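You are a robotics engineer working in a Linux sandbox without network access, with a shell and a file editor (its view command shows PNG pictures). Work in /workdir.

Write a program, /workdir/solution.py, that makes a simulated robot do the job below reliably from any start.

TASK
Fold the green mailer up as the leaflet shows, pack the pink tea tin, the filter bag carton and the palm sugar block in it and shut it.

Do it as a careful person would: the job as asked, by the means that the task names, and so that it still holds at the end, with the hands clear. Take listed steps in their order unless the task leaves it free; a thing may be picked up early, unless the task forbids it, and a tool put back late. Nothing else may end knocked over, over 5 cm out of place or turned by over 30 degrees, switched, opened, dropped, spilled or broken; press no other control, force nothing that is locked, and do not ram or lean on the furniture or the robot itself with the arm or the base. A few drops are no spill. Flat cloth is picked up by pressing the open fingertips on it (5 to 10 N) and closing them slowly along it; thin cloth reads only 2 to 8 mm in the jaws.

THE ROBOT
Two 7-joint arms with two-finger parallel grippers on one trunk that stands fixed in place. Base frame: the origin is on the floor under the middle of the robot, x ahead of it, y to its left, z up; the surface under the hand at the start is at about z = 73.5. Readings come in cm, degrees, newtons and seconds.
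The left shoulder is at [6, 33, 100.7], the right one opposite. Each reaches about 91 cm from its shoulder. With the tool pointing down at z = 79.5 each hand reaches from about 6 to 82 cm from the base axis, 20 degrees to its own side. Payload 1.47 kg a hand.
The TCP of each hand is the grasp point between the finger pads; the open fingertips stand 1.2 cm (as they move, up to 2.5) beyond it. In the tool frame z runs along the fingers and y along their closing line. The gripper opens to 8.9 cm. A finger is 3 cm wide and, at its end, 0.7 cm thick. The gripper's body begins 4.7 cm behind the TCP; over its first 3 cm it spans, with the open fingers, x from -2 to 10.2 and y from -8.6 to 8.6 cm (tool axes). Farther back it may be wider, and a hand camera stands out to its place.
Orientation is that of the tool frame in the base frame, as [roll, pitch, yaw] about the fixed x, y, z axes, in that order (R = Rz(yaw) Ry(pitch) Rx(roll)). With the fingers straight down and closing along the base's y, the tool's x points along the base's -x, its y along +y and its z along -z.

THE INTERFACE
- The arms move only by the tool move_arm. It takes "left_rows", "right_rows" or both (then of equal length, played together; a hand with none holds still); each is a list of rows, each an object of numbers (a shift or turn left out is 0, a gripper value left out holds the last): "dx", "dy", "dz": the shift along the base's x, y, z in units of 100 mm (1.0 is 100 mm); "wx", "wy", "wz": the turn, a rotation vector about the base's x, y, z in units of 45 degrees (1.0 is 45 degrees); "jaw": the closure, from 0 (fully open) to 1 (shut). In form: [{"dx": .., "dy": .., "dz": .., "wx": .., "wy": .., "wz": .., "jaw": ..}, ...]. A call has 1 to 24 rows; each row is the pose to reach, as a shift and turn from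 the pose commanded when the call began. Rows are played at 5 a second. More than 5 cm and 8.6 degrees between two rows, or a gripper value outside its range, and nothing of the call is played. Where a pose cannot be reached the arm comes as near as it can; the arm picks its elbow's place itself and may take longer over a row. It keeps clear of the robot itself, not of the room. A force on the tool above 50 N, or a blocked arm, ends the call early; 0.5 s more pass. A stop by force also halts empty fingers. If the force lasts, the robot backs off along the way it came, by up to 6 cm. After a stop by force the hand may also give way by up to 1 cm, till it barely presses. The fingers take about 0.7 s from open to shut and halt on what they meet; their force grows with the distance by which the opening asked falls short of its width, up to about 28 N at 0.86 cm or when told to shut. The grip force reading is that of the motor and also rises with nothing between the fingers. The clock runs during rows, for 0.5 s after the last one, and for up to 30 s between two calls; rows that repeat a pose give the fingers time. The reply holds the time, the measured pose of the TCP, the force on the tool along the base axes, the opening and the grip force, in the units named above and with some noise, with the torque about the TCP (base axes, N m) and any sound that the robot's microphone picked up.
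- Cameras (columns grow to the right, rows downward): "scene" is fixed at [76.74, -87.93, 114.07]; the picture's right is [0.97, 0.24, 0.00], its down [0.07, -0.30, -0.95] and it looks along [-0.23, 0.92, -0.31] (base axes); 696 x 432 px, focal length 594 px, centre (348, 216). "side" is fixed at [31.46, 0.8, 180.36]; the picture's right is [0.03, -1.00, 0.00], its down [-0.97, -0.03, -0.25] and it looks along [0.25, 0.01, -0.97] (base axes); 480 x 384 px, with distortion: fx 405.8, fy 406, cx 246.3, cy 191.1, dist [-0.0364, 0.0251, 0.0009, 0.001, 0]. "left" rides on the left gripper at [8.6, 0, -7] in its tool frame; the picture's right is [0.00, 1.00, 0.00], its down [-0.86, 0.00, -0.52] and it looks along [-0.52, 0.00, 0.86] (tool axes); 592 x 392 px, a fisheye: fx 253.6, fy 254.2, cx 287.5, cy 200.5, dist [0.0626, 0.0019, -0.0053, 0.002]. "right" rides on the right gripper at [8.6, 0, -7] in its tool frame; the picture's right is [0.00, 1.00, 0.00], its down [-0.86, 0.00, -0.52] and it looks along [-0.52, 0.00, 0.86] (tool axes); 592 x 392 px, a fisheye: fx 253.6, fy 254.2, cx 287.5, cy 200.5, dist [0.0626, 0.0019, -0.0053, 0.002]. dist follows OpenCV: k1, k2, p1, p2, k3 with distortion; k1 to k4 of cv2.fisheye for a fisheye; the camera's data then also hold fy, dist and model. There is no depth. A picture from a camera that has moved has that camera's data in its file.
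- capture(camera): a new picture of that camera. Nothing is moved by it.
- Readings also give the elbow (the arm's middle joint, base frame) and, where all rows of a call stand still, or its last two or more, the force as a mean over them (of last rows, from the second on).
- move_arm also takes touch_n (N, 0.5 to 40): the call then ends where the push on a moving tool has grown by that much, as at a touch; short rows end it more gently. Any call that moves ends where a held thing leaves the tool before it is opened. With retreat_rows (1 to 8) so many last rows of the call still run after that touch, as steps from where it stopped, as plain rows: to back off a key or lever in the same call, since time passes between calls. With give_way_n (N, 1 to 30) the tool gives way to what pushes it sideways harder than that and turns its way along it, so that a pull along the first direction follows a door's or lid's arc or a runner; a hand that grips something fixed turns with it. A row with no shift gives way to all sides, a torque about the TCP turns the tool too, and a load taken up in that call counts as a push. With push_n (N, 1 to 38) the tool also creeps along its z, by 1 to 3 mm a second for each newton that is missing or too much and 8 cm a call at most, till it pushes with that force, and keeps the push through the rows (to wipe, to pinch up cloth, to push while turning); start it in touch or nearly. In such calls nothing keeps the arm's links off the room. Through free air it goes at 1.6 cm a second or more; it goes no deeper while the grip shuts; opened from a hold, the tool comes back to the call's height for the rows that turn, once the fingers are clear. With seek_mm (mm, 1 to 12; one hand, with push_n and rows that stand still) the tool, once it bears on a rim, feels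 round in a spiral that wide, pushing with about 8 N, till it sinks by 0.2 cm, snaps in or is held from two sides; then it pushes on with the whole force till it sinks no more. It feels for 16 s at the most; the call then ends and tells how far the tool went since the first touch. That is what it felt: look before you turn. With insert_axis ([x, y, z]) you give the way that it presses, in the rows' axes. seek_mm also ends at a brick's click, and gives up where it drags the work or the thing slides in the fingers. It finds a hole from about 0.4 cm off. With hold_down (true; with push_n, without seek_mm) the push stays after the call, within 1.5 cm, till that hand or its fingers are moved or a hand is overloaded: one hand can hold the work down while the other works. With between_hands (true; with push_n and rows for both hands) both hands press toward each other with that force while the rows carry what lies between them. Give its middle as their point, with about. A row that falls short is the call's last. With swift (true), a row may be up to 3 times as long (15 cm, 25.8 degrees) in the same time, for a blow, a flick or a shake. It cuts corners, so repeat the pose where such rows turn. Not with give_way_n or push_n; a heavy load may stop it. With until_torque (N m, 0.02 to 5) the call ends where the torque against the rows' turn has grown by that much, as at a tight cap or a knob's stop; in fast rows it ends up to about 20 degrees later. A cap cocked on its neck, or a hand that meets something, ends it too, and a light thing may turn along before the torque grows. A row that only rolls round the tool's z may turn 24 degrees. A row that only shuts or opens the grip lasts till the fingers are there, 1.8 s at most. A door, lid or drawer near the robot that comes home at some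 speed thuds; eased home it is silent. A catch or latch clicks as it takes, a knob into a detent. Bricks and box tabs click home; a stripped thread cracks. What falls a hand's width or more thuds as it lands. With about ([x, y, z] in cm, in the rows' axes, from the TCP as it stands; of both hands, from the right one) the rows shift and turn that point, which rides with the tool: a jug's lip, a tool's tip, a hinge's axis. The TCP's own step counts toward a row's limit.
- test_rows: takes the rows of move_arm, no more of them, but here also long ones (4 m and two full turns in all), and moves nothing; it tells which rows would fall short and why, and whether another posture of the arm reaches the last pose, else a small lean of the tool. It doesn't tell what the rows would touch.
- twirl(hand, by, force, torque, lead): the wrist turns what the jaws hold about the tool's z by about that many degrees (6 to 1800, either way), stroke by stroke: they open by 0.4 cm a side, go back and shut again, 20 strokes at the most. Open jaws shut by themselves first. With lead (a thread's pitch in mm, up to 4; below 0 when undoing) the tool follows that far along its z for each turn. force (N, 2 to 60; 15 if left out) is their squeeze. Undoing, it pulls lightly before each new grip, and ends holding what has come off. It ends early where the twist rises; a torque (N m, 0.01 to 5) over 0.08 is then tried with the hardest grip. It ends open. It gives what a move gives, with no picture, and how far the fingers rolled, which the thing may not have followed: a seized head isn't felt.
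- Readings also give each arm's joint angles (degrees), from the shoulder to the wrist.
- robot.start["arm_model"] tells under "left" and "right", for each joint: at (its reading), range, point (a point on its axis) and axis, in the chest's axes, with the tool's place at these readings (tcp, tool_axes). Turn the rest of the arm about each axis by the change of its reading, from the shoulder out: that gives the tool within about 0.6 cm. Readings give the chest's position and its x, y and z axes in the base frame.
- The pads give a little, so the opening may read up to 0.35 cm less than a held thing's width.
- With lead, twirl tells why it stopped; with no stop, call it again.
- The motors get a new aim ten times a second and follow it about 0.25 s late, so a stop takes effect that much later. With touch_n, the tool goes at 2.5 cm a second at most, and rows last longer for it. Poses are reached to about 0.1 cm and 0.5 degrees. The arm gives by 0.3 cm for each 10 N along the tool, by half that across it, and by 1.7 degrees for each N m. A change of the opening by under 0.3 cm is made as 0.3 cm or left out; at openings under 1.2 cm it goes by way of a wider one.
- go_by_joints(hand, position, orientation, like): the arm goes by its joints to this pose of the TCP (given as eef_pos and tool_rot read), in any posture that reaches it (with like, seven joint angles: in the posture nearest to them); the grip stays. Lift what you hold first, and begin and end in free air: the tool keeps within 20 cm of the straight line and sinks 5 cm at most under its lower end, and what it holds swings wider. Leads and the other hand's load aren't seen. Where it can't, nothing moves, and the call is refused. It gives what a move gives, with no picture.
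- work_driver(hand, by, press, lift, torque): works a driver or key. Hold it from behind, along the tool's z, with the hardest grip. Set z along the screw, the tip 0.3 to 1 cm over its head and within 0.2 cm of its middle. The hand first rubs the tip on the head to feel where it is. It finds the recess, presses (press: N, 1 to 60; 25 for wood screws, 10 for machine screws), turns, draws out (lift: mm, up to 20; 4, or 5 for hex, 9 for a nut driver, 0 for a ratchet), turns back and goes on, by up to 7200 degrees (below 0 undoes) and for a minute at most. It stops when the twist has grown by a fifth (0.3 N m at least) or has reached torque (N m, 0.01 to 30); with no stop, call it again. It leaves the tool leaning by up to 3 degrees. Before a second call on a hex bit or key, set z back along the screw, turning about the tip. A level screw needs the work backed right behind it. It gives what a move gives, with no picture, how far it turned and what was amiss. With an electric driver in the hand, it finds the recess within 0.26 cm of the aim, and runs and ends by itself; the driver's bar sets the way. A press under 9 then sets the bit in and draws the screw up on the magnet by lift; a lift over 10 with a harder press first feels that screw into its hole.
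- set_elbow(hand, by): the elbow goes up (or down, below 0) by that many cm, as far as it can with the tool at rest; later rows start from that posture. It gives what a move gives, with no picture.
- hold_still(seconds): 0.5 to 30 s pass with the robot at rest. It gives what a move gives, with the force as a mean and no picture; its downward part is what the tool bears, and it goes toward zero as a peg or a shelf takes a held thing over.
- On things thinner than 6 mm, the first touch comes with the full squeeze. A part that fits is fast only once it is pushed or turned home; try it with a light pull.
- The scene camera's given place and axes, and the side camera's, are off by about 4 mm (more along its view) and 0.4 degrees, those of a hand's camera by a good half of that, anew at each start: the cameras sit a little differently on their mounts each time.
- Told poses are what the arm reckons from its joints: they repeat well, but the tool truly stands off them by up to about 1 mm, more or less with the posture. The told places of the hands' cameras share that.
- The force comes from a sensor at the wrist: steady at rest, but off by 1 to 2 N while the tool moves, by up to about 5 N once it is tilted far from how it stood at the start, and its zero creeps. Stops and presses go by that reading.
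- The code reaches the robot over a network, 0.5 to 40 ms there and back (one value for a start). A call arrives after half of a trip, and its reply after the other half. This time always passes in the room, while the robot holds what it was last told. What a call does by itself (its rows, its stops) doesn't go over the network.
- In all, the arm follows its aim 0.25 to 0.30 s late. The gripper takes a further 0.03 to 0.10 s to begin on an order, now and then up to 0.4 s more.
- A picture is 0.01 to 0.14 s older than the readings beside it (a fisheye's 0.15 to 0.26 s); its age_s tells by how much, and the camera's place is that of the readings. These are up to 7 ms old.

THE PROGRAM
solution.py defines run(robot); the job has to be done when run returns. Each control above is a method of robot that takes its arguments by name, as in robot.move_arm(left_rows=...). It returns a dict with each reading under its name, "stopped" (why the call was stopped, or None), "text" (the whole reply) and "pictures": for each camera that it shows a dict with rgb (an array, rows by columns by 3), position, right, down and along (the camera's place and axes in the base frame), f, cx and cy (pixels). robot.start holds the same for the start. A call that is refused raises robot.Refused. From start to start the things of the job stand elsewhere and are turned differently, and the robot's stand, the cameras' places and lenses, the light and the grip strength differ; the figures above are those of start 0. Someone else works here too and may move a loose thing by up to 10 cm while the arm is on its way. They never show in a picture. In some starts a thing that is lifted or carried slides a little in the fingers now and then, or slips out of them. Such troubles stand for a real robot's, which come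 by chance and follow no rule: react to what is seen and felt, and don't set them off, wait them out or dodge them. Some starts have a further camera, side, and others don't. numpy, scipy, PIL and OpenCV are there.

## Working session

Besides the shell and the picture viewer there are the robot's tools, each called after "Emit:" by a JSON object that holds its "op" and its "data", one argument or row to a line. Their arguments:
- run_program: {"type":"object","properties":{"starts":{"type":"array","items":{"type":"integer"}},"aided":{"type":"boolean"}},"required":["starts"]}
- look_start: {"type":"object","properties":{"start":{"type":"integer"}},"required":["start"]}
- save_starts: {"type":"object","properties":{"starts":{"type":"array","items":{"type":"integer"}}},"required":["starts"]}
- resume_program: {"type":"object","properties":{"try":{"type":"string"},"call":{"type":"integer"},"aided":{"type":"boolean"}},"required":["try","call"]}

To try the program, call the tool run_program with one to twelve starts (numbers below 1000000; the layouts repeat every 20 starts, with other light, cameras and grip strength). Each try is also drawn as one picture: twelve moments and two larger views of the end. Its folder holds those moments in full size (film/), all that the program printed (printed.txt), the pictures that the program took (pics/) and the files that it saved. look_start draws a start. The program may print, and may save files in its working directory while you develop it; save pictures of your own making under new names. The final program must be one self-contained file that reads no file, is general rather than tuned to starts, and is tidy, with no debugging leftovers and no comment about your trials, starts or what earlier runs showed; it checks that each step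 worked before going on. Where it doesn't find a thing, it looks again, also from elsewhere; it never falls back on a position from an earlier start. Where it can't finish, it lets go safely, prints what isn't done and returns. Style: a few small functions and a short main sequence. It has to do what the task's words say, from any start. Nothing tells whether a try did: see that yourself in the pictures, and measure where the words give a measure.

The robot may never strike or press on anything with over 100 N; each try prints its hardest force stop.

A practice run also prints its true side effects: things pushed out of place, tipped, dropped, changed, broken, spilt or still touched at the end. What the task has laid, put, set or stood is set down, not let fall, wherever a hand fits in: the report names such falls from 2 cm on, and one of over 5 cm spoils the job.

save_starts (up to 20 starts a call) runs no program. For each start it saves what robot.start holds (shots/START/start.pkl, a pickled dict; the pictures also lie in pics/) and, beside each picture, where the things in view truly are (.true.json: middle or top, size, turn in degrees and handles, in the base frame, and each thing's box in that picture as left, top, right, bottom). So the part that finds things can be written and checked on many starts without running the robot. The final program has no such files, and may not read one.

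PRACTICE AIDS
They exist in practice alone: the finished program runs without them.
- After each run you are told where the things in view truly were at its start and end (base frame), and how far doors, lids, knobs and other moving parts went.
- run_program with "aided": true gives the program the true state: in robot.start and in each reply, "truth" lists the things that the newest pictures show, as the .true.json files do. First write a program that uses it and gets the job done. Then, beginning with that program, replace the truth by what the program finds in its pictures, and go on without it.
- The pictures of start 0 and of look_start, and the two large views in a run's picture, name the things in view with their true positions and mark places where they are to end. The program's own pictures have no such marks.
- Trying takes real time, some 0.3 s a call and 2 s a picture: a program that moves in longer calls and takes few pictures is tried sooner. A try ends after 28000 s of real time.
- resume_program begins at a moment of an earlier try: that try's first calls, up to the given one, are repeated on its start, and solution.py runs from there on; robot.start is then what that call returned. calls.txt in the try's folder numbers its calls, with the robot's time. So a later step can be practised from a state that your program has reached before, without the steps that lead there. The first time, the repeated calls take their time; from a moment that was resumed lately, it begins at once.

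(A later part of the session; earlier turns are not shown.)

View /tmp/m.png

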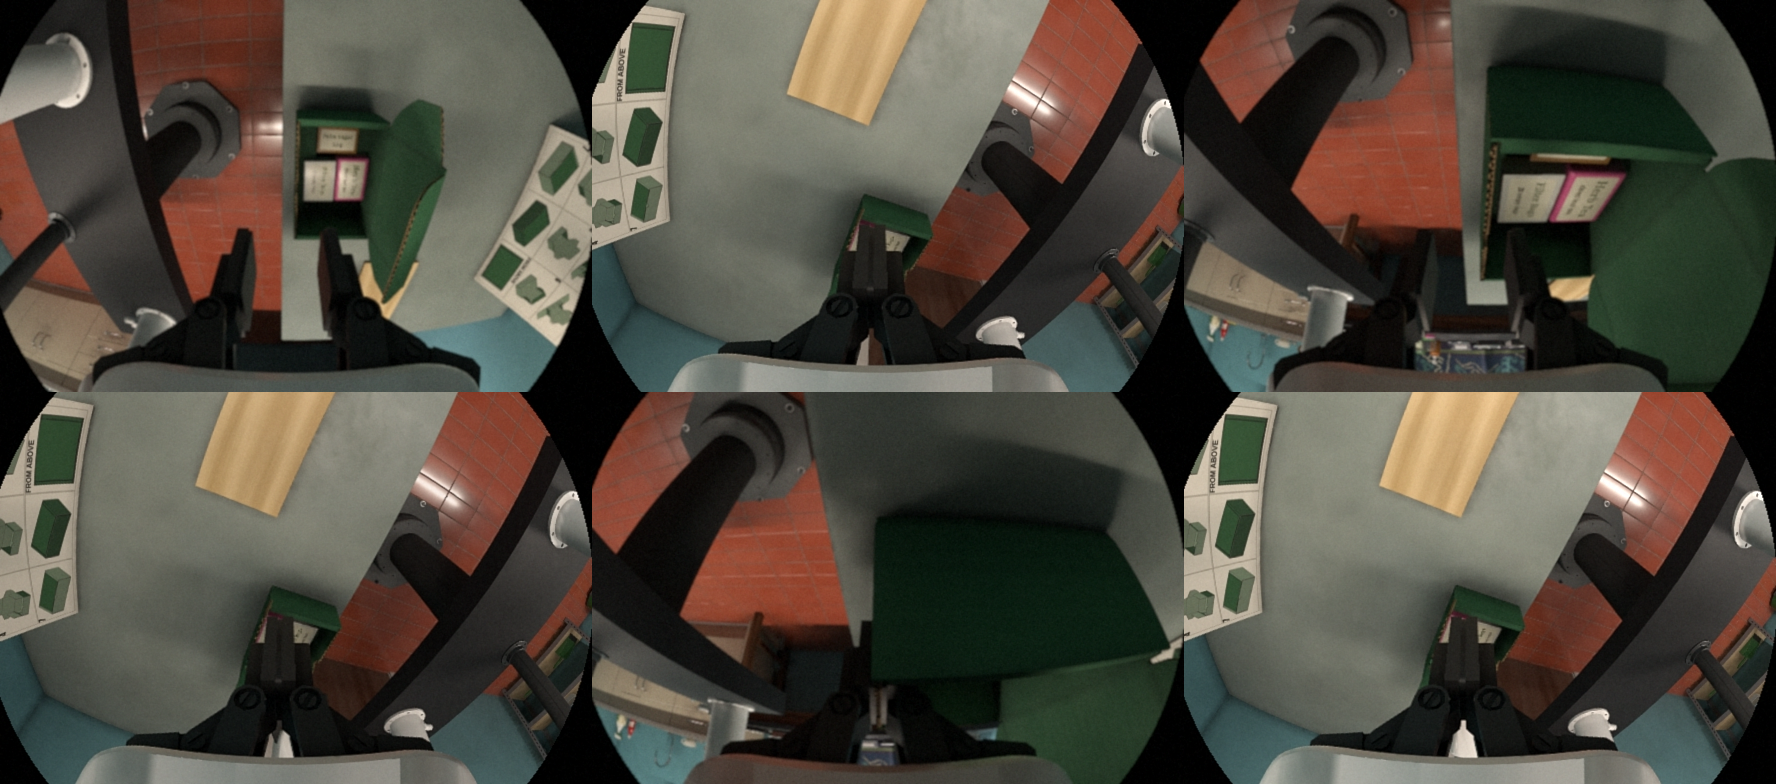

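```bash
cd /workdir && wc -l src/* && cat src/a_geom.py src/c_arms.py
```

```text
  108 src/a_geom.py
  181 src/b_see.py
  265 src/c_arms.py
  109 src/d_cage.py
  265 src/e_walls.py
  223 src/f_pack.py
   80 src/g_lid.py
   44 src/h_main.py
 1275 total
"""Folds a die-cut mailer, packs three goods in it and shuts it, with two arms and their hand cameras.

Lengths are in cm and angles in degrees. A frame is [x, y, yaw, z]. The mailer's frame lies under the middle of its
base, with u along the front wall and v toward the lid. A hand's pose is [u, v, z, heading, lean_u, lean_v, gap]:
the point between the fingertips, the side its camera is on, where the wrist leans to, and the opening of the jaws.
"""
import contextlib
import re

import cv2
import numpy as np
from scipy.spatial.transform import Rotation

HANDS = ('left', 'right')
TABLE = 73.5
OPEN = 8.9
CARD = 0.3
BOARD = 0.9
GOODS = {
    'palm sugar block': dict(size=(6, 4, 1.8), looks=dict(white=(5.25, 3.1, 0), wood=(6, 4, 1.8)),
                             across=1, slot=(-3.0, 0.3), home=((-5.7, -0.5), (-5.5, 1.2))),
    'pink tea tin': dict(size=(7.5, 5, 2), looks=dict(white=(6.55, 3.85, 0), pink=(7.4, 4.9, 2)),
                         across=0, slot=(1.25, 0.3), home=((0.9, 2.95), (2.5, 3.5))),
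    'filter bag carton': dict(size=(7, 4.8, 1.8), looks=dict(white=(7, 4.75, 1.8), bright=(7, 4.8, 0)),
                              across=0, slot=(1.4, -2.3), home=((0.7, -3), (2.5, -1.5)))}


# ---------------------------------------------------------------- geometry

def sin(angle):
    return np.sin(np.radians(angle))


def cos(angle):
    return np.cos(np.radians(angle))


def wrap(angle):
    return (angle + 180) % 360 - 180


def bearing(vector):
    return np.degrees(np.arctan2(vector[1], vector[0]))


def turned(points, angle):
    return np.asarray(points, float)[..., :2] @ [[cos(angle), sin(angle)], [-sin(angle), cos(angle)]]


def placed(points, frame):
    """Points of a frame, in the robot's base frame."""
    return np.c_[turned(points, frame[2]) + frame[:2], points[:, 2] + frame[3]]


def dense(corners, spacing=0.8):
    """Evenly spread points along a closed outline."""
    corners = np.array(corners, float)
    return np.vstack([np.linspace(a, b, int(np.linalg.norm(b - a) / spacing) + 1, endpoint=False)
                      for a, b in zip(corners, np.roll(corners, -1, 0))])


def outward(outline):
    """The outward normals of a closed outline, as long as the spacing of its points."""
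    normal = turned(np.roll(outline, -1, 0) - np.roll(outline, 1, 0), 90) / 2
    return normal * np.sign((normal * outline).sum())


def die_cut():
    """The panels of the flat mailer, parents first: name -> (parent, point on its crease, way out, outline, its normals)."""
    def both(half):
        return half + [(-u, v) for u, v in half[::-1]]
    panels = {
        'base': (None, (0, 0), 0, both([(9.3, -5.9), (9.3, 5.9)])),
        'front': ('base', (0, -5.9), -90, both([(0.6, -11.3), (1.3, -12.2), (9, -12.2), (9, -5.9)])),
        'back': ('base', (0, 5.9), 90, both([(9, 5.9), (9, 12.2)])),
        'lid': ('back', (0, 12.2), 90, both([(8.2, 12.2), (8.2, 23.67)])),
        'tuck': ('lid', (0, 23.67), 90, both([(7.7, 23.67), (7.7, 27.5), (7.1, 28.7), (6, 29.3)]))}
    ear = [(9, 6.1), (13.9, 6.1), (14.3, 6.6), (14.3, 10.4), (12, 11.75), (9, 12)]
    wing = [(8.2, 12.4), (9.5, 12.7), (11, 13.7), (12.5, 15.4), (13.6, 17.3), (13.6, 21), (8.2, 22.85)]
    for side, hand in zip((-1, 1), HANDS):
        for name, parent, outline in (
                ('front ear', 'front', [(u, -v) for u, v in ear]), ('back ear', 'back', ear), ('wing', 'lid', wing),
                ('outer', 'base', [(9.3, -5.9), (15.63, -5.9), (15.63, 5.9), (9.3, 5.9)]),
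                ('top', f'{hand} outer', [(15.63, -5.5), (16.3, -5.5), (16.3, 5.5), (15.63, 5.5)]),
                ('inner', f'{hand} top', [(16.3, -5.5), (22.4, -5.2), (22.4, 5.2), (16.3, 5.5)])):
            panels[f'{hand} {name}'] = (parent, (side * outline[0][0], 0), 90 - 90 * side, np.array(outline) * [side, 1])
    return {name: (*panel[:3], dense(panel[3]), outward(dense(panel[3]))) for name, panel in panels.items()}


PANELS = die_cut()
CURL = {'top': 0.8, 'inner': 1.5}


def mailer(state, eye):
    """The outline of each panel as the eye sees it, for a state that holds the frame and the folds. A loose side curls as a whole."""
    frame, angles = state['frame'], {None: 0}
    faces, poses = [], {None: (Rotation.from_euler('z', frame[2], degrees=True).as_matrix(), np.r_[frame[:2], frame[3] + CARD / 2])}
    for name, (parent, crease, out, outline, rim) in PANELS.items():
        axes, origin = poses[parent]
        angles[name] = state.get(name, CURL.get(name.split()[-1], 0) * angles[parent])
        fold = cv2.Rodrigues(np.array([sin(out), -cos(out), 0]) * np.radians(angles[name]))[0]
        axes, origin = poses[name] = axes @ fold, origin + axes @ (np.eye(3) - fold)[:, :2] @ crease
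        sight = (eye - origin) @ axes
        edge_shown = np.tanh(((sight[:2] - outline) * rim).sum(1))
        faces.append(origin + np.c_[outline, -edge_shown * np.tanh(sight[2]) * CARD / 2] @ axes.T)
    return faces


# ---------------------------------------------------------------- moving

class Trouble(Exception):
    """A step cannot go on as planned."""


def closure(gap):
    """The jaw value for an opening, from the gripper's linkage."""
    jaws = np.linspace(1, 0, 51)
    return float(np.interp(gap, 1.8 + 7.093 * np.cos(0.85 * jaws) - 8.408 * np.sin(0.85 * jaws), jaws)) if gap > 0 else 1.0


def tip_reach(gap):
    """How far the fingertips stand beyond the TCP."""
    angle = 0.85 * closure(gap)
    return 1.2 + 3.5465 * np.sin(angle) + 4.2039 * (np.cos(angle) - 1)


def leaning(lean):
    return Rotation.from_rotvec([-lean[1], lean[0], 0], degrees=True)


def tcp_of(pose):
    turn = leaning(pose[4:6]) * Rotation.from_euler('xz', [180, pose[3]], degrees=True)
    return pose[:3] - turn.apply([0, 0, tip_reach(pose[6])]), turn


def pose_of(tcp, turn, gap):
    up = -turn.apply([0, 0, 1])
    lean = turned([np.degrees(np.arccos(min(up[2], 1))), 0], bearing(up))
    return np.r_[tcp - up * tip_reach(gap), bearing((leaning(lean).inv() * turn).apply([1, 0, 0])), lean, gap]


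def to_base(pose, frame):
    return np.r_[turned(pose[:2], frame[2]) + frame[:2], pose[2] + frame[3], pose[3] + frame[2], turned(pose[4:6], frame[2]), pose[6]]


def to_frame(pose, frame):
    return np.r_[turned(pose[:2] - frame[:2], -frame[2]), pose[2] - frame[3], pose[3] - frame[2], turned(pose[4:6], -frame[2]), pose[6]]


def but(pose, **changes):
    """The pose with entries set (z=..) or shifted (dz=..)."""
    pose, names = np.array(pose, float), ['u', 'v', 'z', 'heading', 'lean_u', 'lean_v', 'gap']
    for name, value in changes.items():
        if name in names:
            pose[names.index(name)] = value
        else:
            pose[names.index(name[1:])] += value
    return pose


def swung(pose, turn, about):
    """The pose turned about a point by a rotation vector."""
    tcp, axes = tcp_of(np.array(pose, float))
    swing = Rotation.from_rotvec(turn, degrees=True)
    return pose_of(swing.apply(tcp - about) + about, swing * axes, pose[6])


def sided(hand, pose):
    """A pose written for the mailer's right side, on that hand's own side."""
    pose = np.array(pose, float)
    return pose if hand == 'right' else pose * [-1, 1, 1, -1, -1, 1, 1] + [0, 0, 0, 180, 0, 0, 0]


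def other(hand):
    return HANDS[hand == 'left']


class Arms:
    """Moves the hands through poses that are given in the current frame."""

    def __init__(self, robot, frame):
        self.robot, self.frame, self.reply, self.heard = robot, frame, robot.start, ''
        self.shoulder = {hand: np.array(robot.start['chest position'][:2]) + [6, y] for hand, y in zip(HANDS, (33, -33))}
        self.gap = {hand: self.reply[hand + '_opening'] for hand in HANDS}
        self.aims, self.gripped, self.greys, self.holder = {}, {}, {}, 'left'
        self.sync(*HANDS)

    def call(self, name, **arguments):
        try:
            self.reply = {**self.reply, 'stopped': None, **getattr(self.robot, name)(**arguments)}
        except self.robot.Refused as refusal:
            raise Trouble(f'the robot refused a call: {refusal}')
        self.heard += self.reply['text']
        return self.reply

    def sync(self, *hands):
        """Takes the measured poses as those that further moves start from."""
        for hand in hands:
            self.aims[hand] = self.measured(hand)

    def measured(self, hand):
        turn = Rotation.from_euler('xyz', self.reply[hand + '_tool_rot'], degrees=True)
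        pose = pose_of(np.array(self.reply[hand + '_eef_pos']), turn, self.gap[hand])
        roll = self.reply[hand + '_joint angles'][6] * (1 if hand == 'left' else -1)
        near = bearing(pose[:2] - self.shoulder[hand]) + roll
        return but(pose, heading=near + wrap(pose[3] - near))

    def at(self, hand):
        return to_frame(self.measured(hand), self.frame)

    def aim(self, hand):
        return to_frame(self.aims[hand], self.frame)

    def within(self, frame, pose):
        """A pose of another frame, in the current one."""
        return to_frame(to_base(pose, frame), self.frame)

    def force(self, hand):
        force = self.reply[hand + '_force']
        return np.r_[turned(force, -self.frame[2]), force[2]]

    def waypoints(self, hand, path):
        """The path in the base frame, turning the way round in which the wrist stays within its range."""
        points = [self.aims[hand]]
        for pose in path:
            pose = to_base(np.array(pose, float), self.frame)
            near = points[-1][3] if abs(wrap(pose[3] - points[-1][3])) < 25 else bearing(pose[:2] - self.shoulder[hand])
            points.append(but(pose, heading=near + wrap(pose[3] - near)))
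        return points

    def rows(self, hand, poses):
        start, start_turn = tcp_of(self.aims[hand])
        rows = []
        for pose in poses:
            tcp, turn = tcp_of(pose)
            values = np.r_[(tcp - start) / 10, (turn * start_turn.inv()).as_rotvec(degrees=True) / 45]
            rows.append(dict(zip(('dx', 'dy', 'dz', 'wx', 'wy', 'wz'), values.tolist())))
            if pose[6] != self.gripped.get(hand):
                rows[-1]['jaw'], self.gripped[hand] = closure(pose[6]), None
        self.aims[hand], self.gap[hand] = poses[-1], poses[-1][6]
        return rows

    def move(self, paths, step=4.0, turn=8.0, **options):
        """Plays a path for each given hand, in step. Returns False if a touch ends it; other stops are trouble."""
        points = {hand: self.waypoints(hand, path) for hand, path in paths.items()}
        poses = {hand: [] for hand in paths}
        for i in range(1, max(map(len, points.values()))):
            legs = {hand: (p[min(i, len(p)) - 1], p[min(i, len(p) - 1)]) for hand, p in points.items()}
            count = max(max(np.linalg.norm((b - a)[:3]) / step, np.linalg.norm((b - a)[3:6]) / turn, abs(b - a)[6] / 2.3, 1) for a, b in legs.values())
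            for hand, (a, b) in legs.items():
                poses[hand].extend(np.linspace(a, b, int(np.ceil(count - 1e-6)) + 1)[1:])
        for first in range(0, len(poses[hand]), 24):
            reply = self.call('move_arm', **{hand + '_rows': self.rows(hand, poses[hand][first:first + 24]) for hand in paths}, **options)
            stop = reply['stopped'] or ''.join(re.findall('out of reach.*', reply['text']))
            if stop:
                row = first + int((re.findall(r'row (\d+)', stop) + [1])[0]) - 1
                self.gap.update({hand: poses[hand][row][6] for hand in paths})
            if stop or 'push_n' in options:
                self.sync(*paths)
            if 'left the tool' in stop:
                return self.move({hand: [to_frame(pose, self.frame) for pose in poses[hand][row:]] for hand in paths}, step, turn, **options)
            if reply['stopped'] and 'touch_n' in options:
                return False
            if stop:
                raise Trouble(f'a move fell short: {stop}')
        return True

    def go(self, hand, *path, **options):
        return self.move({hand: path}, **options)

    def work(self, hand, *path, **options):
        """Plays a path that is written for the mailer's right side, on the hand's own side."""
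        return self.go(hand, *[sided(hand, pose) for pose in path], **options)

    def wait(self, seconds):
        self.call('hold_still', seconds=seconds)

    def grip(self, hand):
        """Shuts the jaws with the arm at rest; returns the width of what they hold."""
        self.call('move_arm', **{hand + '_rows': [{'jaw': 1}] * 2})
        self.gap[hand] = self.gripped[hand] = self.reply[hand + '_opening']
        self.aims[hand] = but(pose_of(*tcp_of(self.aims[hand]), self.gap[hand]), heading=self.aims[hand][3])
        return self.gap[hand]

    def reachable(self, hand, pose):
        """The pose, drawn toward the shoulder as far as the arm's length asks."""
        pose = to_base(np.array(pose, float), self.frame)
        wrist = pose[:2] + 27 * sin(pose[4:6]) - self.shoulder[hand]
        pose[:2] -= wrist * max(1 - np.sqrt(70 ** 2 - (pose[2] - self.frame[3]) ** 2) / np.linalg.norm(wrist), 0)
        return to_frame(pose, self.frame)

    def rise(self, *hands, z=28):
        """Lifts the hands, at first straight up."""
        self.sync(*hands)
        paths = {hand: [self.reachable(hand, but(self.at(hand), z=height)) for height in (max(self.at(hand)[2], 8), z)]
                 for hand in hands if self.at(hand)[2] < z - 1}
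        if paths:
            self.move(paths)

    def enter(self, hand, u, v, heading, z=28):
        """Brings the raised hand upright over a place, with the arm in its plain elbow-up posture."""
        pose = to_base(self.reachable(hand, [u, v, z, heading, 0, 0, self.gap[hand]]), self.frame)
        tcp, turn = tcp_of(pose)
        sign, out = -1 if hand == 'left' else 1, bearing(pose[:2] - self.shoulder[hand])
        self.call('go_by_joints', hand=hand, position=tcp.tolist(), orientation=turn.as_euler('xyz', degrees=True).tolist(),
                  like=[sign * out, 0, 0, 110, 0, 75, float(-sign * wrap(pose[3] - out))])
        self.sync(hand)

    def hold(self, hand, pose, force):
        """Presses down at a pose and keeps the press while the other hand works."""
        self.holder = hand
        self.go(hand, but(pose, dz=3), but(pose, dz=0.5))
        self.go(hand, *[self.aim(hand)] * 3, push_n=force, hold_down=True, insert_axis=[0, 0, -1])

    def unhold(self, hand):
        self.sync(hand)
        self.go(hand, but(self.at(hand), dz=2), step=1)

    def view(self, hand):
        picture = self.call('capture', camera=hand)['pictures'][hand]
        if hand not in self.greys:
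            self.greys[hand] = table_colour(picture)
        (tcp, turn), gap = tcp_of(self.measured(hand)), self.reply[hand + '_opening']
        finger = np.array([(x, gap / 2 + y, tip_reach(gap) + z) for x in (-1.8, 1.8) for y, z in ((-0.2, 0.2), (0.9, 0.2), (-0.7, -6), (4.5, -6))])
        return View(hand, picture, self.greys[hand], [tcp + turn.apply(finger * [1, side, 1]) for side in (-1, 1)])


class Job(Arms):
    """The arms, with what is known of the cameras, the table and the mailer."""

    def __init__(self, robot):
        super().__init__(robot, np.array([50, 15, 0, TABLE]))
        self.mounts = {hand: np.zeros(6) for hand in HANDS}
        self.play = {hand: np.full(6, 0.25) for hand in HANDS}
        self.folds, self.latched, self.seen, self.room = {}, {}, {}, {}
        self.views, self.unsure, self.carried = [], (), 0

    def state(self, **changes):
        return {**self.mounts, **self.folds, **self.latched, 'frame': self.frame, **changes}

    def guess_fold(self, name, state):
        self.folds[name] = max(range(0, 94, 3), key=lambda angle: coverage(self.views, {**state, name: angle}))

    def locate(self, *hands, unsure=(), anywhere=False, held=False):
        """Finds the mailer in new pictures and measures its folds; returns how far it was from where it was thought to be."""
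        self.views = views = [self.view(hand) for hand in hands]
        for name in unsure:
            self.guess_fold(name, self.state())
        spread = {'frame': np.array([0.2, 0.2, 1, 0] if held else [1, 1, 3, 0]), **self.play,
                  **{name: 5 if 'ear' in name else 2 for name in self.folds if name not in self.latched}}
        seen, share = fit(views, 'card', mailer, self.state(), spread)
        if not held:
            turn = 96 if self.folds else 176
            rough = rough_frame(views, self.state(), *((36, range(-turn, turn + 1, 8)) if anywhere else (12, range(-30, 31, 6))))
            rival, rival_share = fit(views, 'card', mailer, self.state(frame=rough), spread)
            if coverage(views, rival) > coverage(views, seen) + 0.02 * abs(coverage(views, seen)):
                seen, share = rival, rival_share
        for name in unsure:
            self.guess_fold(name, seen)
            seen, share = fit(views, 'card', mailer, self.state(frame=seen['frame']), {**spread, name: 6})
            self.folds[name] = seen[name]
        if share < 0.5:
            raise Trouble('the mailer is not seen')
        shift = seen['frame'] - self.frame
        self.frame, self.seen = np.r_[seen['frame'][:2], wrap(seen['frame'][2]), seen['frame'][3]], seen
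        return np.linalg.norm(shift[:2]) + abs(wrap(shift[2])) / 4

    def confirm(self, *hands):
        """A last look before touching."""
        if self.locate(*hands) > 2:
            raise Trouble('the mailer has been moved')
```

```bash
cd /workdir && cat src/g_lid.py src/h_main.py
```

```text
# ---------------------------------------------------------------- shutting

LID_CREASE, TUCK_CREASE, LID_LENGTH = np.array([6.0, 6.45]), np.array([6.0, 17.92]), 11.47


def tipped(pose, angle, about):
    """The pose swung forward about the line along u through the point (v, z)."""
    return swung(pose, [angle, 0, 0], np.r_[0, about])


def crease_tuck(job):
    """Grips the tuck flap and bends it forward, while the lid leans back to keep the hand upright."""
    take_sides(job, 'right', (14, 3, 0))
    shut_jaws, open_jaws = (np.array([3, 6.15, 20.1, 0, 35, 0, gap]) for gap in (0, 5))

    def bent(pose, lid, tuck):
        return tipped(tipped(pose, tuck, TUCK_CREASE), lid, LID_CREASE)
    job.go('right', but(open_jaws, du=8 * sin(35), dz=8 * cos(35)), open_jaws, shut_jaws, shut_jaws)
    job.go('right', *[bent(shut_jaws, *angles) for angles in np.linspace((0, 0), (-35, 110), 21)[1:]])
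    job.wait(4)
    job.go('right', *[bent(shut_jaws, *angles) for angles in np.linspace((-35, 110), (-8, 66), 7)])
    job.go('right', *[bent(pose, -8, 66) for pose in (open_jaws, open_jaws, but(open_jaws, du=9, dz=3))], [20, 3, 24, 10, 30, -10, 0])
    job.folds['lid'] = -7
    check_flap(job, 'tuck', 61)
    let_go(job, 'left')


def fold_wing(job, hand):
    """Sweeps a wing of the lid round, well past square."""
    take_sides(job, hand, (22, 8, 20))

    def at(angle, back=0):
        heading = np.interp(angle, [0, 70, 155], [18, -20, -62])
        pose = [*([8.2, 6] + turned([4, 0.95 + back], -angle)), 12.3, heading, *turned([55, 0], heading), 0]
        return tipped(pose, job.folds['lid'], LID_CREASE)
    job.work(hand, but(at(0, 2.5), du=5, dz=3), at(0, 2.5), *map(at, range(0, 151, 10)), at(156), at(161))
    job.wait(5)
    job.work(hand, *map(at, (140, 125, 110, 95, 80)), but(at(80), du=5, dz=2))
    job.work(hand, [22, -5, 26, 0, 0, 0, 0])
    check_flap(job, f'{hand} wing', 88)
    let_go(job, other(hand))


def over_corner(lid, gap=8.8, lean=0, tuck=None):
    """Open jaws astride the corner of lid and tuck: one finger behind the lid, the other on the tuck if its angle is given."""
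    rear = LID_CREASE + turned([0.15, LID_LENGTH - 3], lid)
    if tuck:
        chord = rear - LID_CREASE - turned([0, LID_LENGTH], lid) - turned([0.15, 3], lid + tuck)
        gap, lean = np.linalg.norm(chord), bearing(chord)
    tip = rear - turned([gap / 2, 0], lean)
    return tipped([4.5, tip[0], tip[1] + 1.55 * sin(15), 180, -15, 0, gap], lean, tip)


def shut(job):
    """Lowers the lid, curls the tuck in behind the front wall and presses the lid home."""
    stand_by(job, (-12, 2, 180), (16, -3, 0), unsure=['lid'])
    first = min(job.seen['lid'] - 10, 45)
    job.go('right', [13, -1, 13, 0, 25, 0, OPEN])
    job.confirm(*HANDS)
    job.hold('right', [10.35, 0, 6.2, 0, 25, 0, OPEN], 18)
    job.locate(*HANDS, held=True)
    arc = [over_corner(lid, lean=np.interp(lid, [0, 45], [-10, 0])) for lid in np.linspace(first, 53, 14)]
    job.go('left', but(arc[0], z=25), *arc)
    job.go('left', *[over_corner(53, tuck=tuck) for tuck in (65, 77, 89, 101, 112, 123, 123, 123)])
    if not job.go('left', *[over_corner(lid, tuck=123) for lid in (56, 59, 62, 65, 68)], touch_n=8):
        raise Trouble('the tuck does not go in')
    job.go('left', over_corner(68, 6, 15), over_corner(72, 7))
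    job.go('left', *[over_corner(lid, 7) for lid in (75, 78, 81, 84, 86, 88, 90, 91, 92)])
    job.wait(5)
    job.go('left', but(job.aim('left'), dz=1), but(job.aim('left'), dz=8), step=1)
    job.unhold('right')
    job.folds.update(lid=91, tuck=88)
    stand_by(job, (-14, -3, 180), (14, -3, 0), unsure=['lid'])
    job.go('left', *[[-15, -3, 16, 180, -40, 0, OPEN]] * 2)
    job.locate('left', unsure=['lid'], held=True)
    job.rise('left')
    if job.seen['lid'] < 87:
        raise Trouble('the lid is not shut')


# ---------------------------------------------------------------- the job

TRIES = 8


def back_off(job):
    """Sets a held good down and lifts the hands clear. The one that holds the mailer goes last."""
    job.sync(*HANDS)
    if holds_good(job):
        lay_aside(job)
    job.carried = 0
    for hand in (other(job.holder), job.holder):
        job.go(hand, *[but(job.at(hand), gap=max(job.reply[hand + '_opening'], 3.5))] * 2)
        try:
            job.rise(hand)
        except Trouble:
            job.enter(hand, *job.at(hand)[[0, 1, 3]])


def attempt(job, step, *details):
    """Does a step; after trouble it backs off, looks for the mailer anew and tries again."""
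    for count in range(TRIES):
        try:
            if count:
                overview(job, (0, -8, 8)[(count - 1) % 3], job.unsure)
            step(job, *details)
            return True
        except Trouble as trouble:
            print(f'{step.__name__}: {trouble}')
        with contextlib.suppress(Trouble):
            back_off(job)
    return False


def run(robot):
    job = Job(robot)
    steps = [('find the mailer', survey), ('line the blank up', calibrate), ('raise the front wall', raise_front), ('raise the back wall', raise_back),
             *[(f'close the {hand} side', close_side, hand) for hand in HANDS], *[(f'pack the {name}', pack, name) for name in GOODS],
             ('make room for the lid', make_room), ('crease the tuck', crease_tuck), *[(f'fold the {hand} wing', fold_wing, hand) for hand in HANDS[::-1]], ('shut the lid', shut)]
    for done, (_, *step) in enumerate(steps):
        if not attempt(job, *step):
            print('Not done:', ', '.join(step[0] for step in steps[done:]))
            return
    print('The mailer is folded, packed and shut.')
```

```bash
cd /workdir && cat src/d_cage.py src/e_walls.py
```

```text
# ---------------------------------------------------------------- lining up the flat blank

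FLAT = np.c_[np.vstack([panel[3] for panel in PANELS.values()]), np.zeros(sum(len(panel[3]) for panel in PANELS.values()))]
MIDDLE = np.array([0, 6.5])
CAGES = [np.array(pair) * [side, 1] for side in (-1, 1) for pair in ([(14.3, 5.9), (-14.3, -5.9)], [(8.2, 22.85), (-14.3, -5.9)])]


def clear_spot(room, middle, yaw, z):
    """The frame of the flat blank with its middle as near the given point as the board and the leaflet allow."""
    spread = turned(FLAT[:, :2] - MIDDLE, yaw)
    x = min(max(middle[0], 19 - spread[:, 0].min()), room['far'] - 1.5 - spread[:, 0].max())
    y = max(middle[1], room['board'] + 2 - spread[:, 1].min())
    return np.r_[[x, y] - turned(MIDDLE, yaw), yaw, z]


def can_cage(arms, corners, frame):
    """Whether the left and the right hand reach these corners without crossing."""
    tips = turned(corners + np.sign(corners) * 1.2, frame[2]) + frame[:2]
    lines = [np.linspace(arms.shoulder[hand], tip, 12) for hand, tip in zip(HANDS, tips)]
    return all(24 < np.linalg.norm(line[-1] - line[0]) < 69 for line in lines) and np.linalg.norm(lines[0][:, None] - lines[1], axis=2).min() > 18


def plan_stroke(arms, room, goal):
    """The corners for the two hands and the frames to push the blank through that bring it nearest to the goal."""
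    frame, plans = arms.frame, []
    start, end = (f[:2] + turned(MIDDLE, f[2]) for f in (frame, goal))
    turn = wrap(goal[2] - frame[2])
    shares = np.linspace(0, 1, int(abs(turn) / 4 + np.linalg.norm(end - start) / 2) + 2)
    for nearer in (0, 3, 6):
        spots = [clear_spot(room, start + (end - start) * k - [nearer * sin(180 * k), 0], frame[2] + turn * k, frame[3]) for k in shares]
        way = [spot for spot in [frame, np.r_[frame[0], spots[0][1:]], *spots] if abs(spot[2] - frame[2]) < 100]
        for corners in CAGES + [pair[::-1] for pair in CAGES]:
            frames = way[:([can_cage(arms, corners, spot) for spot in way] + [False]).index(False)]
            if len(frames) > 3:
                overhang = max(room['near'] + 1 - (turned(corners, f[2])[:, 0].min() + f[0]) for f in frames)
                left_over = abs(wrap(goal[2] - frames[-1][2])) + 2 * np.linalg.norm(goal[:2] - frames[-1][:2])
                plans.append((left_over + max(overhang, 0) + nearer / 10, corners, frames))
    if not plans:
        raise Trouble('the hands cannot reach two corners of the blank')
    return min(plans, key=lambda plan: plan[0])[1:]


def overview(job, shift=0, unsure=()):
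    """Parks the hands high on their own sides of the table, with the cameras looking inward, and finds the mailer."""
    job.rise(*HANDS)
    for hand, y, heading in zip(HANDS, (34, -20), (90, -90)):
        pose = to_frame(np.array([50 + abs(shift), y + shift, 0, heading, 0, 0, 0]), job.frame)
        job.enter(hand, *pose[[0, 1, 3]], z=38)
    job.locate(*HANDS, unsure=unsure, anywhere=True)


def survey(job):
    """Finds the blank, the table's edge, the leaflet and the board."""
    if not job.views:
        overview(job)
    job.room = map_table(job.views, job.state())
    if not job.room:
        raise Trouble('the order board is not seen')


def push_blank(job, corners, frames):
    """Sets a closed gripper into each of two opposite inner corners of the blank and steers it through the frames."""
    snug, loose, midway = {}, {}, frames[len(frames) // 2]
    for hand, corner, aside in zip(HANDS, corners, (55, -55)):
        heading = 90 * round((bearing(turned(corner, midway[2]) + midway[:2] - job.shoulder[hand]) + aside - midway[2]) / 90)
        tip = corner + np.sign(corner) * ((1.75, 0.85) if heading % 180 == 0 else (0.85, 1.75))
        snug[hand], loose[hand] = (np.r_[tip + np.sign(corner) * room, 0.1, heading, 0, 0, 0] for room in (0, 0.8))
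        job.enter(hand, *loose[hand][[0, 1, 3]], z=22)
    job.move({hand: [but(loose[hand], z=10), but(loose[hand], z=3)] for hand in HANDS})
    job.confirm(*HANDS)
    job.move({hand: [but(loose[hand], z=1), loose[hand], loose[hand], snug[hand]] for hand in HANDS}, step=1)
    job.move({hand: [job.within(frame, snug[hand]) for frame in frames[1:]] for hand in HANDS}, step=1.5)
    job.frame = frames[-1]
    job.move({hand: [snug[hand], but((snug[hand] + loose[hand]) / 2, z=1), but(loose[hand], z=3)] for hand in HANDS}, step=1)


def is_at(job, goal):
    return abs(job.frame[0] - goal[0]) < 1.6 and abs(job.frame[1] - goal[1]) < 2.5 and abs(wrap(job.frame[2] - goal[2])) < 6


def wall_place(job):
    """Where the front and back walls are raised: lid to the left, the near flap on the table."""
    return np.array([max(min(52, job.room['far'] - 25), job.room['near'] + 21), max(job.room['board'] + 18, 10), 0, job.frame[3]])


def line_up(job):
    for _ in range(8):
        if is_at(job, wall_place(job)):
            return
        push_blank(job, *plan_stroke(job, job.room, wall_place(job)))
        overview(job)
    raise Trouble('the blank does not line up')


def calibrate(job):
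    """Learns how each camera sits on its hand, from views of the flat blank with the hands turned three ways."""
    line_up(job)
    job.enter('left', -3, 22, 90)
    job.enter('right', -3, -14, -90)
    views, poses = [], {hand: job.aim(hand) for hand in HANDS}
    for turn in (-100, -50, 0, 40):
        job.move({hand: [but(poses[hand], dheading=turn * sign, z=22, gap=OPEN)] * 2 for hand, sign in zip(HANDS, (1, -1))})
        views += [job.view(hand) for hand in HANDS]
    seen, share = fit(views, 'card', mailer, job.state(), {'frame': np.array([1, 1, 3, 0]), **job.play})
    if share < 0.7:
        raise Trouble('the views of the blank do not agree')
    job.frame, job.mounts, job.play = seen['frame'], {hand: seen[hand] for hand in HANDS}, {}


# ---------------------------------------------------------------- front and back wall

def stand_by(job, left, right, unsure=()):
    """Raises both hands, brings them over the given places (u, v, heading) and looks at the mailer."""
    places, job.unsure = dict(zip(HANDS, (left, right))), unsure
    job.rise(*HANDS)
    for hand in sorted(HANDS, key=lambda hand: np.linalg.norm(job.at(hand)[:2] - places[other(hand)][:2])):
        job.enter(hand, *places[hand])
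    job.locate(*HANDS, unsure=unsure)


def presser(u, v, heading):
    """Open fingers on flat card, leaning away so that the other hand has room."""
    return np.r_[u, v, CARD + 1.55 * sin(25), heading, turned([25, 0], heading), OPEN]


def under(crease, heading, angle, radius, lean):
    """The closed fingers bearing from outside on a wall that stands at an angle."""
    out = turned([1, 0], heading)
    return np.r_[crease + out * (radius * cos(angle) + 0.15 * sin(angle) + 1.55 * cos(lean)),
                 0.15 + radius * sin(angle) - 0.15 * cos(angle) - 1.55 * sin(lean), heading, out * lean, 0]


def lean_on_edge(job, hand, point, heading, force, gap=0):
    """Feels the table beside an edge of the flat card, then presses the fingers' side against the edge."""
    out = turned([1, 0], heading)
    pose = np.r_[point + out * 2.5, 4, heading, 0, 0, gap]
    job.go(hand, pose, but(pose, z=0.6))
    job.go(hand, but(pose, z=-0.6), step=0.2, touch_n=2)
    floor = job.at(hand)[2]
    job.go(hand, *[but(pose, z=floor + 0.12)] * 2)
    if job.go(hand, np.r_[point + out * 0.5, floor + 0.12, pose[3:]], step=0.15, touch_n=2):
        raise Trouble('the edge of the card is not felt')
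    pose = np.r_[job.at(hand)[:2] + out * 0.1, floor - 0.03, pose[3:]]
    job.go(hand, pose)
    missing = force
    for _ in range(5):
        pose[:2] -= out * missing / 13
        job.go(hand, pose, pose, pose, step=0.4)
        missing = force - job.force(hand)[:2] @ out
        if missing < 0.07 * force:
            break
    return pose


def check_fold(job, name, least, held=False):
    """Makes sure that a panel is seen folded by at least that angle."""
    job.locate(*HANDS, unsure=[name], held=held)
    if job.seen[name] < least:
        raise Trouble(f'the {name} panel is not folded')


def check_flap(job, name, angle):
    """Makes sure that a flap of the lid no longer sticks out. Its exact angle does not show against the green behind it."""
    check_fold(job, name, 10, held=True)
    job.folds[name] = angle


def raise_front(job):
    """Lifts the front wall's edge by friction, gets under it and bends it well past upright, as it springs back."""
    if job.folds.get('front', 0) < 20:
        line_up(job)
    stand_by(job, (-2.5, 14, 90), (-2.5, -16, -90), unsure=['front'])
    job.move({'left': [[-2.5, 6, 12, 90, 0, 25, OPEN]], 'right': [[-2.5, -17, 14, -90, 0, 0, 0]]})
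    job.hold('left', presser(-2.5, 2.7, 90), 25)
    job.confirm('right')
    if job.seen['front'] < 20:
        pose, angles = lean_on_edge(job, 'right', np.array([-2.5, -12.2]), -90, 15.5), np.arange(4, 69, 4)
        ease = np.interp(angles, [20, 45, 70], [0, 0.2, 0.5])
        job.go('right', *[but(pose, dv=6.3 * (1 - cos(a)) - e, dz=6.3 * sin(a) + 0.05 - 0.7 * e) for a, e in zip(angles, ease)])
        job.go('right', but(job.aim('right'), dv=-1.2, dz=0.7), but(job.aim('right'), dv=-6), step=1)
        job.folds['front'] = 33
        check_fold(job, 'front', 18, held=True)
    arc = [under(np.array([-2.5, -5.9]), -90, a, np.interp(a, [90, 130], [4.3, 5.2]), 25)
           for a in (*np.linspace(25, 140, 11), 146, 152, 157, 135, 120, 105, 97, 90, 83, 70)]
    job.go('right', but(arc[0], dv=-3.5), *arc[:10])
    job.go('right', *arc[10:14], step=0.2)
    job.wait(5)
    job.go('right', *arc[14:], but(arc[-1], dv=-3, dz=6))
    job.unhold('left')
    job.folds.update({'front': 90, 'left front ear': -20, 'right front ear': -20})
    job.rise(*HANDS)
    check_fold(job, 'front', 80)


def pry_lid(job):
    """Lifts the tuck's edge a little by friction with one finger, then slips the other finger under it as a ramp."""
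    pose = but(lean_on_edge(job, 'left', np.array([-3.2, 29.5]), 96, 5, gap=3), dv=-0.3, dz=3.7)
    job.go('left', pose, step=0.6)
    corner = pose[:3] + [*turned([-1.55, 2.1], 96), 0]
    dipped = swung(pose, [0, 20, 0], corner)
    ramp = swung(dipped, [-30, 0, 0], corner)
    job.go('left', dipped, ramp, swung(ramp, -10 * np.array([0, sin(30), cos(30)]), corner), turn=5)


def raise_back(job):
    """Does the same with the back wall, which is lifted by way of the lid."""
    slide(job, wall_place(job))
    stand_by(job, (-5, 28, 96), (-18, -2, 180), unsure=['back'])
    job.move({'left': [[-3.5, 34, 14, 96, 0, 0, 3]], 'right': [but(presser(-17.5, 0, 180), dz=9)]})
    job.confirm(*HANDS)
    job.hold('right', presser(-17.5, 0, 180), 22)
    job.confirm('left')
    job.folds.setdefault('lid', 0)
    crease = np.array([-3, 5.9])
    arc = [under(crease, 90, a, np.interp(a, [10, 50, 90, 105, 118, 130], [22.4, 21, 21, 15, 9, 5.2]), np.interp(a, [60, 100], [35, 25]))
           for a in (5.5, *range(10, 91, 10), 97, 105, 112, 118, 124, 130, 138, 144, 150, 155, 160)]
    if job.seen['back'] + 0.7 * job.seen.get('lid', 0) < 8:
        pry_lid(job)
    else:
        job.go('left', but(arc[0], dv=4, dz=5), but(arc[0], dv=3.5), arc[0])
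    job.go('left', *arc[1:3])
    job.folds.update(back=12, lid=10)
    check_fold(job, 'back', 6, held=True)
    job.go('left', *arc[3:])
    job.wait(13)
    arc = [under(crease, 90, a, 5.2, 30) for a in (140, 128, 116, 108, 101, 95, 90, 85, 80)]
    job.go('left', *arc, but(arc[-1], dv=6, dz=6))
    job.unhold('right')
    job.folds.update({'back': 89, 'lid': 0, 'left back ear': -20, 'right back ear': -20})
    job.rise(*HANDS)
    check_fold(job, 'back', 80)


# ---------------------------------------------------------------- side walls

BACK_EAR = [(19, 2, 10, 40, 0), (18, 11, 5, 40, 7), (13.6, 11, 1.7, 40, 7), (13.6, 6.9, 1.7, 40, 7), (13.5, 5, 1.7, 39, 0),
            (12.9, 3.4, 1.8, 37, -8), (10.8, 2.3, 2.3, 36, -17), (8, 2.8, 2.8, 26, -18), (6.4, 3.8, 3, 20, -20), (6.1, 4.3, 3, 18, -22)]
BACK_EAR_OUT = [(6.6, 3.5, 3, 20, -20), (8, 2.6, 3, 22, -18), (9.8, 2.2, 3, 22, -18), (11.5, 2, 3, 22, -16), (12.5, 0, 8, 20, -8)]
FRONT_EAR = [(13.6, -10.8, 8, 8, 0)] + [(u, v, 2.3, 8, 0) for u, v in (
    (13.6, -10.8), (14, -6.5), (13.6, -4), (12.2, -2.4), (9.6, -1.9), (7.8, -2.2), (6.8, -2.9))]
FRONT_EAR_OUT = [(7.8, -2.2, 2.3, 8, 0), (9.6, -1.9, 2.3, 8, 0), (11.5, -1.9, 2.3, 8, 0), (13, -2, 8, 8, 0)]
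ROLL_OVER = [(19.9, 4.8, 25, -15), (18.2, 7, 20, -20), (15.2, 9, 12, -25), (12, 10, 5), (9.8, 9.9, 3), (7.7, 9.6), (6, 8.9), (4.9, 8.3)]
ROLL_ASTRIDE = [(5.5, 8.2, 2.2), (6.5, 8.2, 4.4), (7.4, 8.2, 6.2), (8.05, 8.1, 7.2), (8.05, 7, 7.2)]
ROLL_AGAIN = [(19, 10, 35, 6), (19, 6.6, 35, 6), (7.1, 6.6, 35, 6), (6.9, 5.8, 0, 5.3), (7.1, 4.6, 0, 5)]
ROLL_DOWN = [(8, 6.2, 6.8), (7.45, 5.8, 5.2), (7.5, 4.6, 4.9), (7.5, 3.2, 4.8), (7.5, 1.8, 4.7)]


def grip_front(job, hand, pose):
    """Takes the upright front wall between the jaws."""
    job.holder, pose = hand, but(pose, gap=4)
    job.go(hand, but(pose, z=12, dv=-1), but(pose, z=9, dv=-1))
    job.confirm(*HANDS)
    job.go(hand, but(pose, z=7.5, dv=-1), but(pose, dv=-0.6), but(pose, gap=0), but(pose, gap=0))
    job.sync(hand)


def let_go(job, hand):
    job.sync(hand)
    pose = but(job.at(hand), gap=3.5)
    job.go(hand, pose, pose, but(pose, z=10))


def steady(job, hand):
    """Holds the mailer by its front wall, leaning out of the other hand's way."""
    grip_front(job, hand, sided(hand, [4, -6, 3.2, 0, 25, 0, 0]))
    job.locate(*HANDS, held=True)


def slide(job, goal):
    """Slides the mailer by its front wall: away from the board first, then round, then home."""
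    if is_at(job, goal):
        return
    overview(job)
    job.enter('left', -3, -8, 0)
    grip_front(job, 'left', [-3, -6, 3.2, 0, 0, 0, 0])
    held, start = but(job.at('left'), dz=0.1), job.frame
    aside = np.r_[start[0], max(start[1], goal[1]), goal[2] + wrap(start[2] - goal[2]), start[3]]
    frames = [*np.linspace(aside, np.r_[min(start[0], goal[0]), aside[1], goal[2:]], 12), goal]
    job.go('left', *[job.within(frame, held) for frame in frames], step=2.5)
    job.frame = goal
    let_go(job, 'left')


def side_place(job):
    """Where the sides are rolled: lid away from the robot, the right flap clear of the board."""
    room = job.room
    return np.array([max(min(48, room['far'] - 18), room['near'] + 8), max(room['board'] + 28, 15), -90, job.frame[3]])


def fold_ear(job, hand, way_in, seconds, way_out):
    """Sweeps an ear round, well past square, with the closed fingers low, where the wall behind it does not give."""
    way_in, way_out = ([[u, v, z, 0, *lean, 0] for u, v, z, *lean in way] for way in (way_in, way_out))
    job.work(hand, *way_in[:3])
    job.work(hand, *way_in[3:], step=2.5)
    job.wait(seconds)
    job.work(hand, *way_out, step=2)


def right_back_wall(job, hand):
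    """Pushes the back wall upright again, from behind the wing, so that its ear lies low enough for the roll."""
    arc = [[12, 5.9 + 14 * cos(a) + 1.7 / sin(a), 14 * sin(a), 90, 45, 0, 0] for a in (62, 70, 78, 84, 89, 93, 93, 91, 88, 85, 81, 77)]
    job.work(hand, [19, 0, 12, 90, 45, 0, 0], but(arc[0], du=7), *arc, but(arc[-1], du=7), [21, 0, 12, 45, 30, 0, 0])


def on_side(u, z, lean_u=0, lean_v=-28, gap=0):
    """A pose at the middle of the right side wall, with the jaws across it and the wrist leaning away from the lid."""
    return np.array([u, 0, z, 90, lean_u, lean_v, gap])


def fold_inner(job, hand, path):
    if not job.work(hand, *[on_side(u, z, gap=gap) for u, z, gap in path], step=0.7, touch_n=25):
        raise Trouble('the inner wall does not go down')


def roll_side(job, hand):
    """Gets under the side flap while the other hand tips the box, and rolls it over the ears."""
    side, held = 1 if hand == 'right' else -1, job.aim(other(hand))
    u, z = turned([held[0] + 9.3 * side, held[2]], 7.5 * side)
    over, beside, below, lifting = (sided(hand, on_side(*point, 30, -10)) for point in ((25.5, 7), (25, 1.3), (21.7, 1.4), (21.1, 2.6)))
    job.move({hand: [over, beside], other(hand): [held, but(held, u=u - 9.3 * side, z=z, dlean_u=-7.5 * side)]})
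    job.go(hand, below, step=1.5)
    job.move({hand: [lifting], other(hand): [held]}, turn=3)
    job.work(hand, *[on_side(*point) for point in ROLL_OVER], step=1.5)
    job.work(hand, *[on_side(u, z, gap=gap) for u, z, gap in ROLL_ASTRIDE], step=0.6)
    fold_inner(job, hand, ROLL_DOWN)


def gather_side(job, hand):
    """Scoops a side that has sprung half open back between the jaws."""
    path = [on_side(u, z, lean, gap=gap) for u, z, lean, gap in ROLL_AGAIN]
    job.work(hand, path[0])
    job.work(hand, *path[1:], step=0.8, turn=4)
    fold_inner(job, hand, ROLL_DOWN[-2:])


def latch_side(job, hand):
    """Pinches the rolled wall so that its tabs find their slots, then draws and presses it down until they click home."""
    job.heard, free = '', on_side(8.97, 1.8, gap=3)
    job.work(hand, *[on_side(min(9.575 - gap / 2, 9), 2, gap=gap) for gap in (4, 3.4, 2.8, 2.3, 1.8, 1.3, 0)], step=0.06)
    job.work(hand, on_side(9, 0.5), on_side(9, 0.5), step=0.1, touch_n=24)
    job.work(hand, free, free, but(free, v=-1, z=9.5), on_side(8.6, 9), on_side(8.6, 7.7))
    job.work(hand, on_side(8.6, 6.1), on_side(8.6, 6.1), step=0.2, touch_n=26)
    job.work(hand, but(on_side(9, 10), v=-3))
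    if 'click' not in job.heard:
        raise Trouble(f'the tabs of the {hand} wall did not click home')
    job.latched.update(dict.fromkeys(['front', 'back', *(f'{hand} {name}' for name in ('front ear', 'back ear', 'outer', 'top', 'inner'))], 90))


def take_sides(job, hand, place):
    """Brings the working hand over a place on its own side, and has the other one hold the front wall."""
    places = {hand: place, other(hand): (8, -7, 0)}
    stand_by(job, *[sided(h, [*places[h][:2], 0, places[h][2], 0, 0, 0])[[0, 1, 3]] for h in HANDS])
    steady(job, other(hand))


def close_side(job, hand):
    """Folds a side's ears in, rolls the side over them and latches it."""
    if f'{hand} outer' in job.latched:
        return
    slide(job, side_place(job))
    take_sides(job, hand, (18, -4, 0))
    flat = job.folds.get(f'{hand} outer', 0) < 25
    if flat:
        fold_ear(job, hand, BACK_EAR, 4, BACK_EAR_OUT)
        fold_ear(job, hand, FRONT_EAR, 8, FRONT_EAR_OUT)
        job.folds.update({f'{hand} front ear': 88, f'{hand} back ear': 88})
    if not job.latched:
        right_back_wall(job, hand)
    job.locate(*HANDS, held=True)
    job.unsure = [f'{hand} outer']
    (roll_side if flat else gather_side)(job, hand)
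    latch_side(job, hand)
    let_go(job, other(hand))
```

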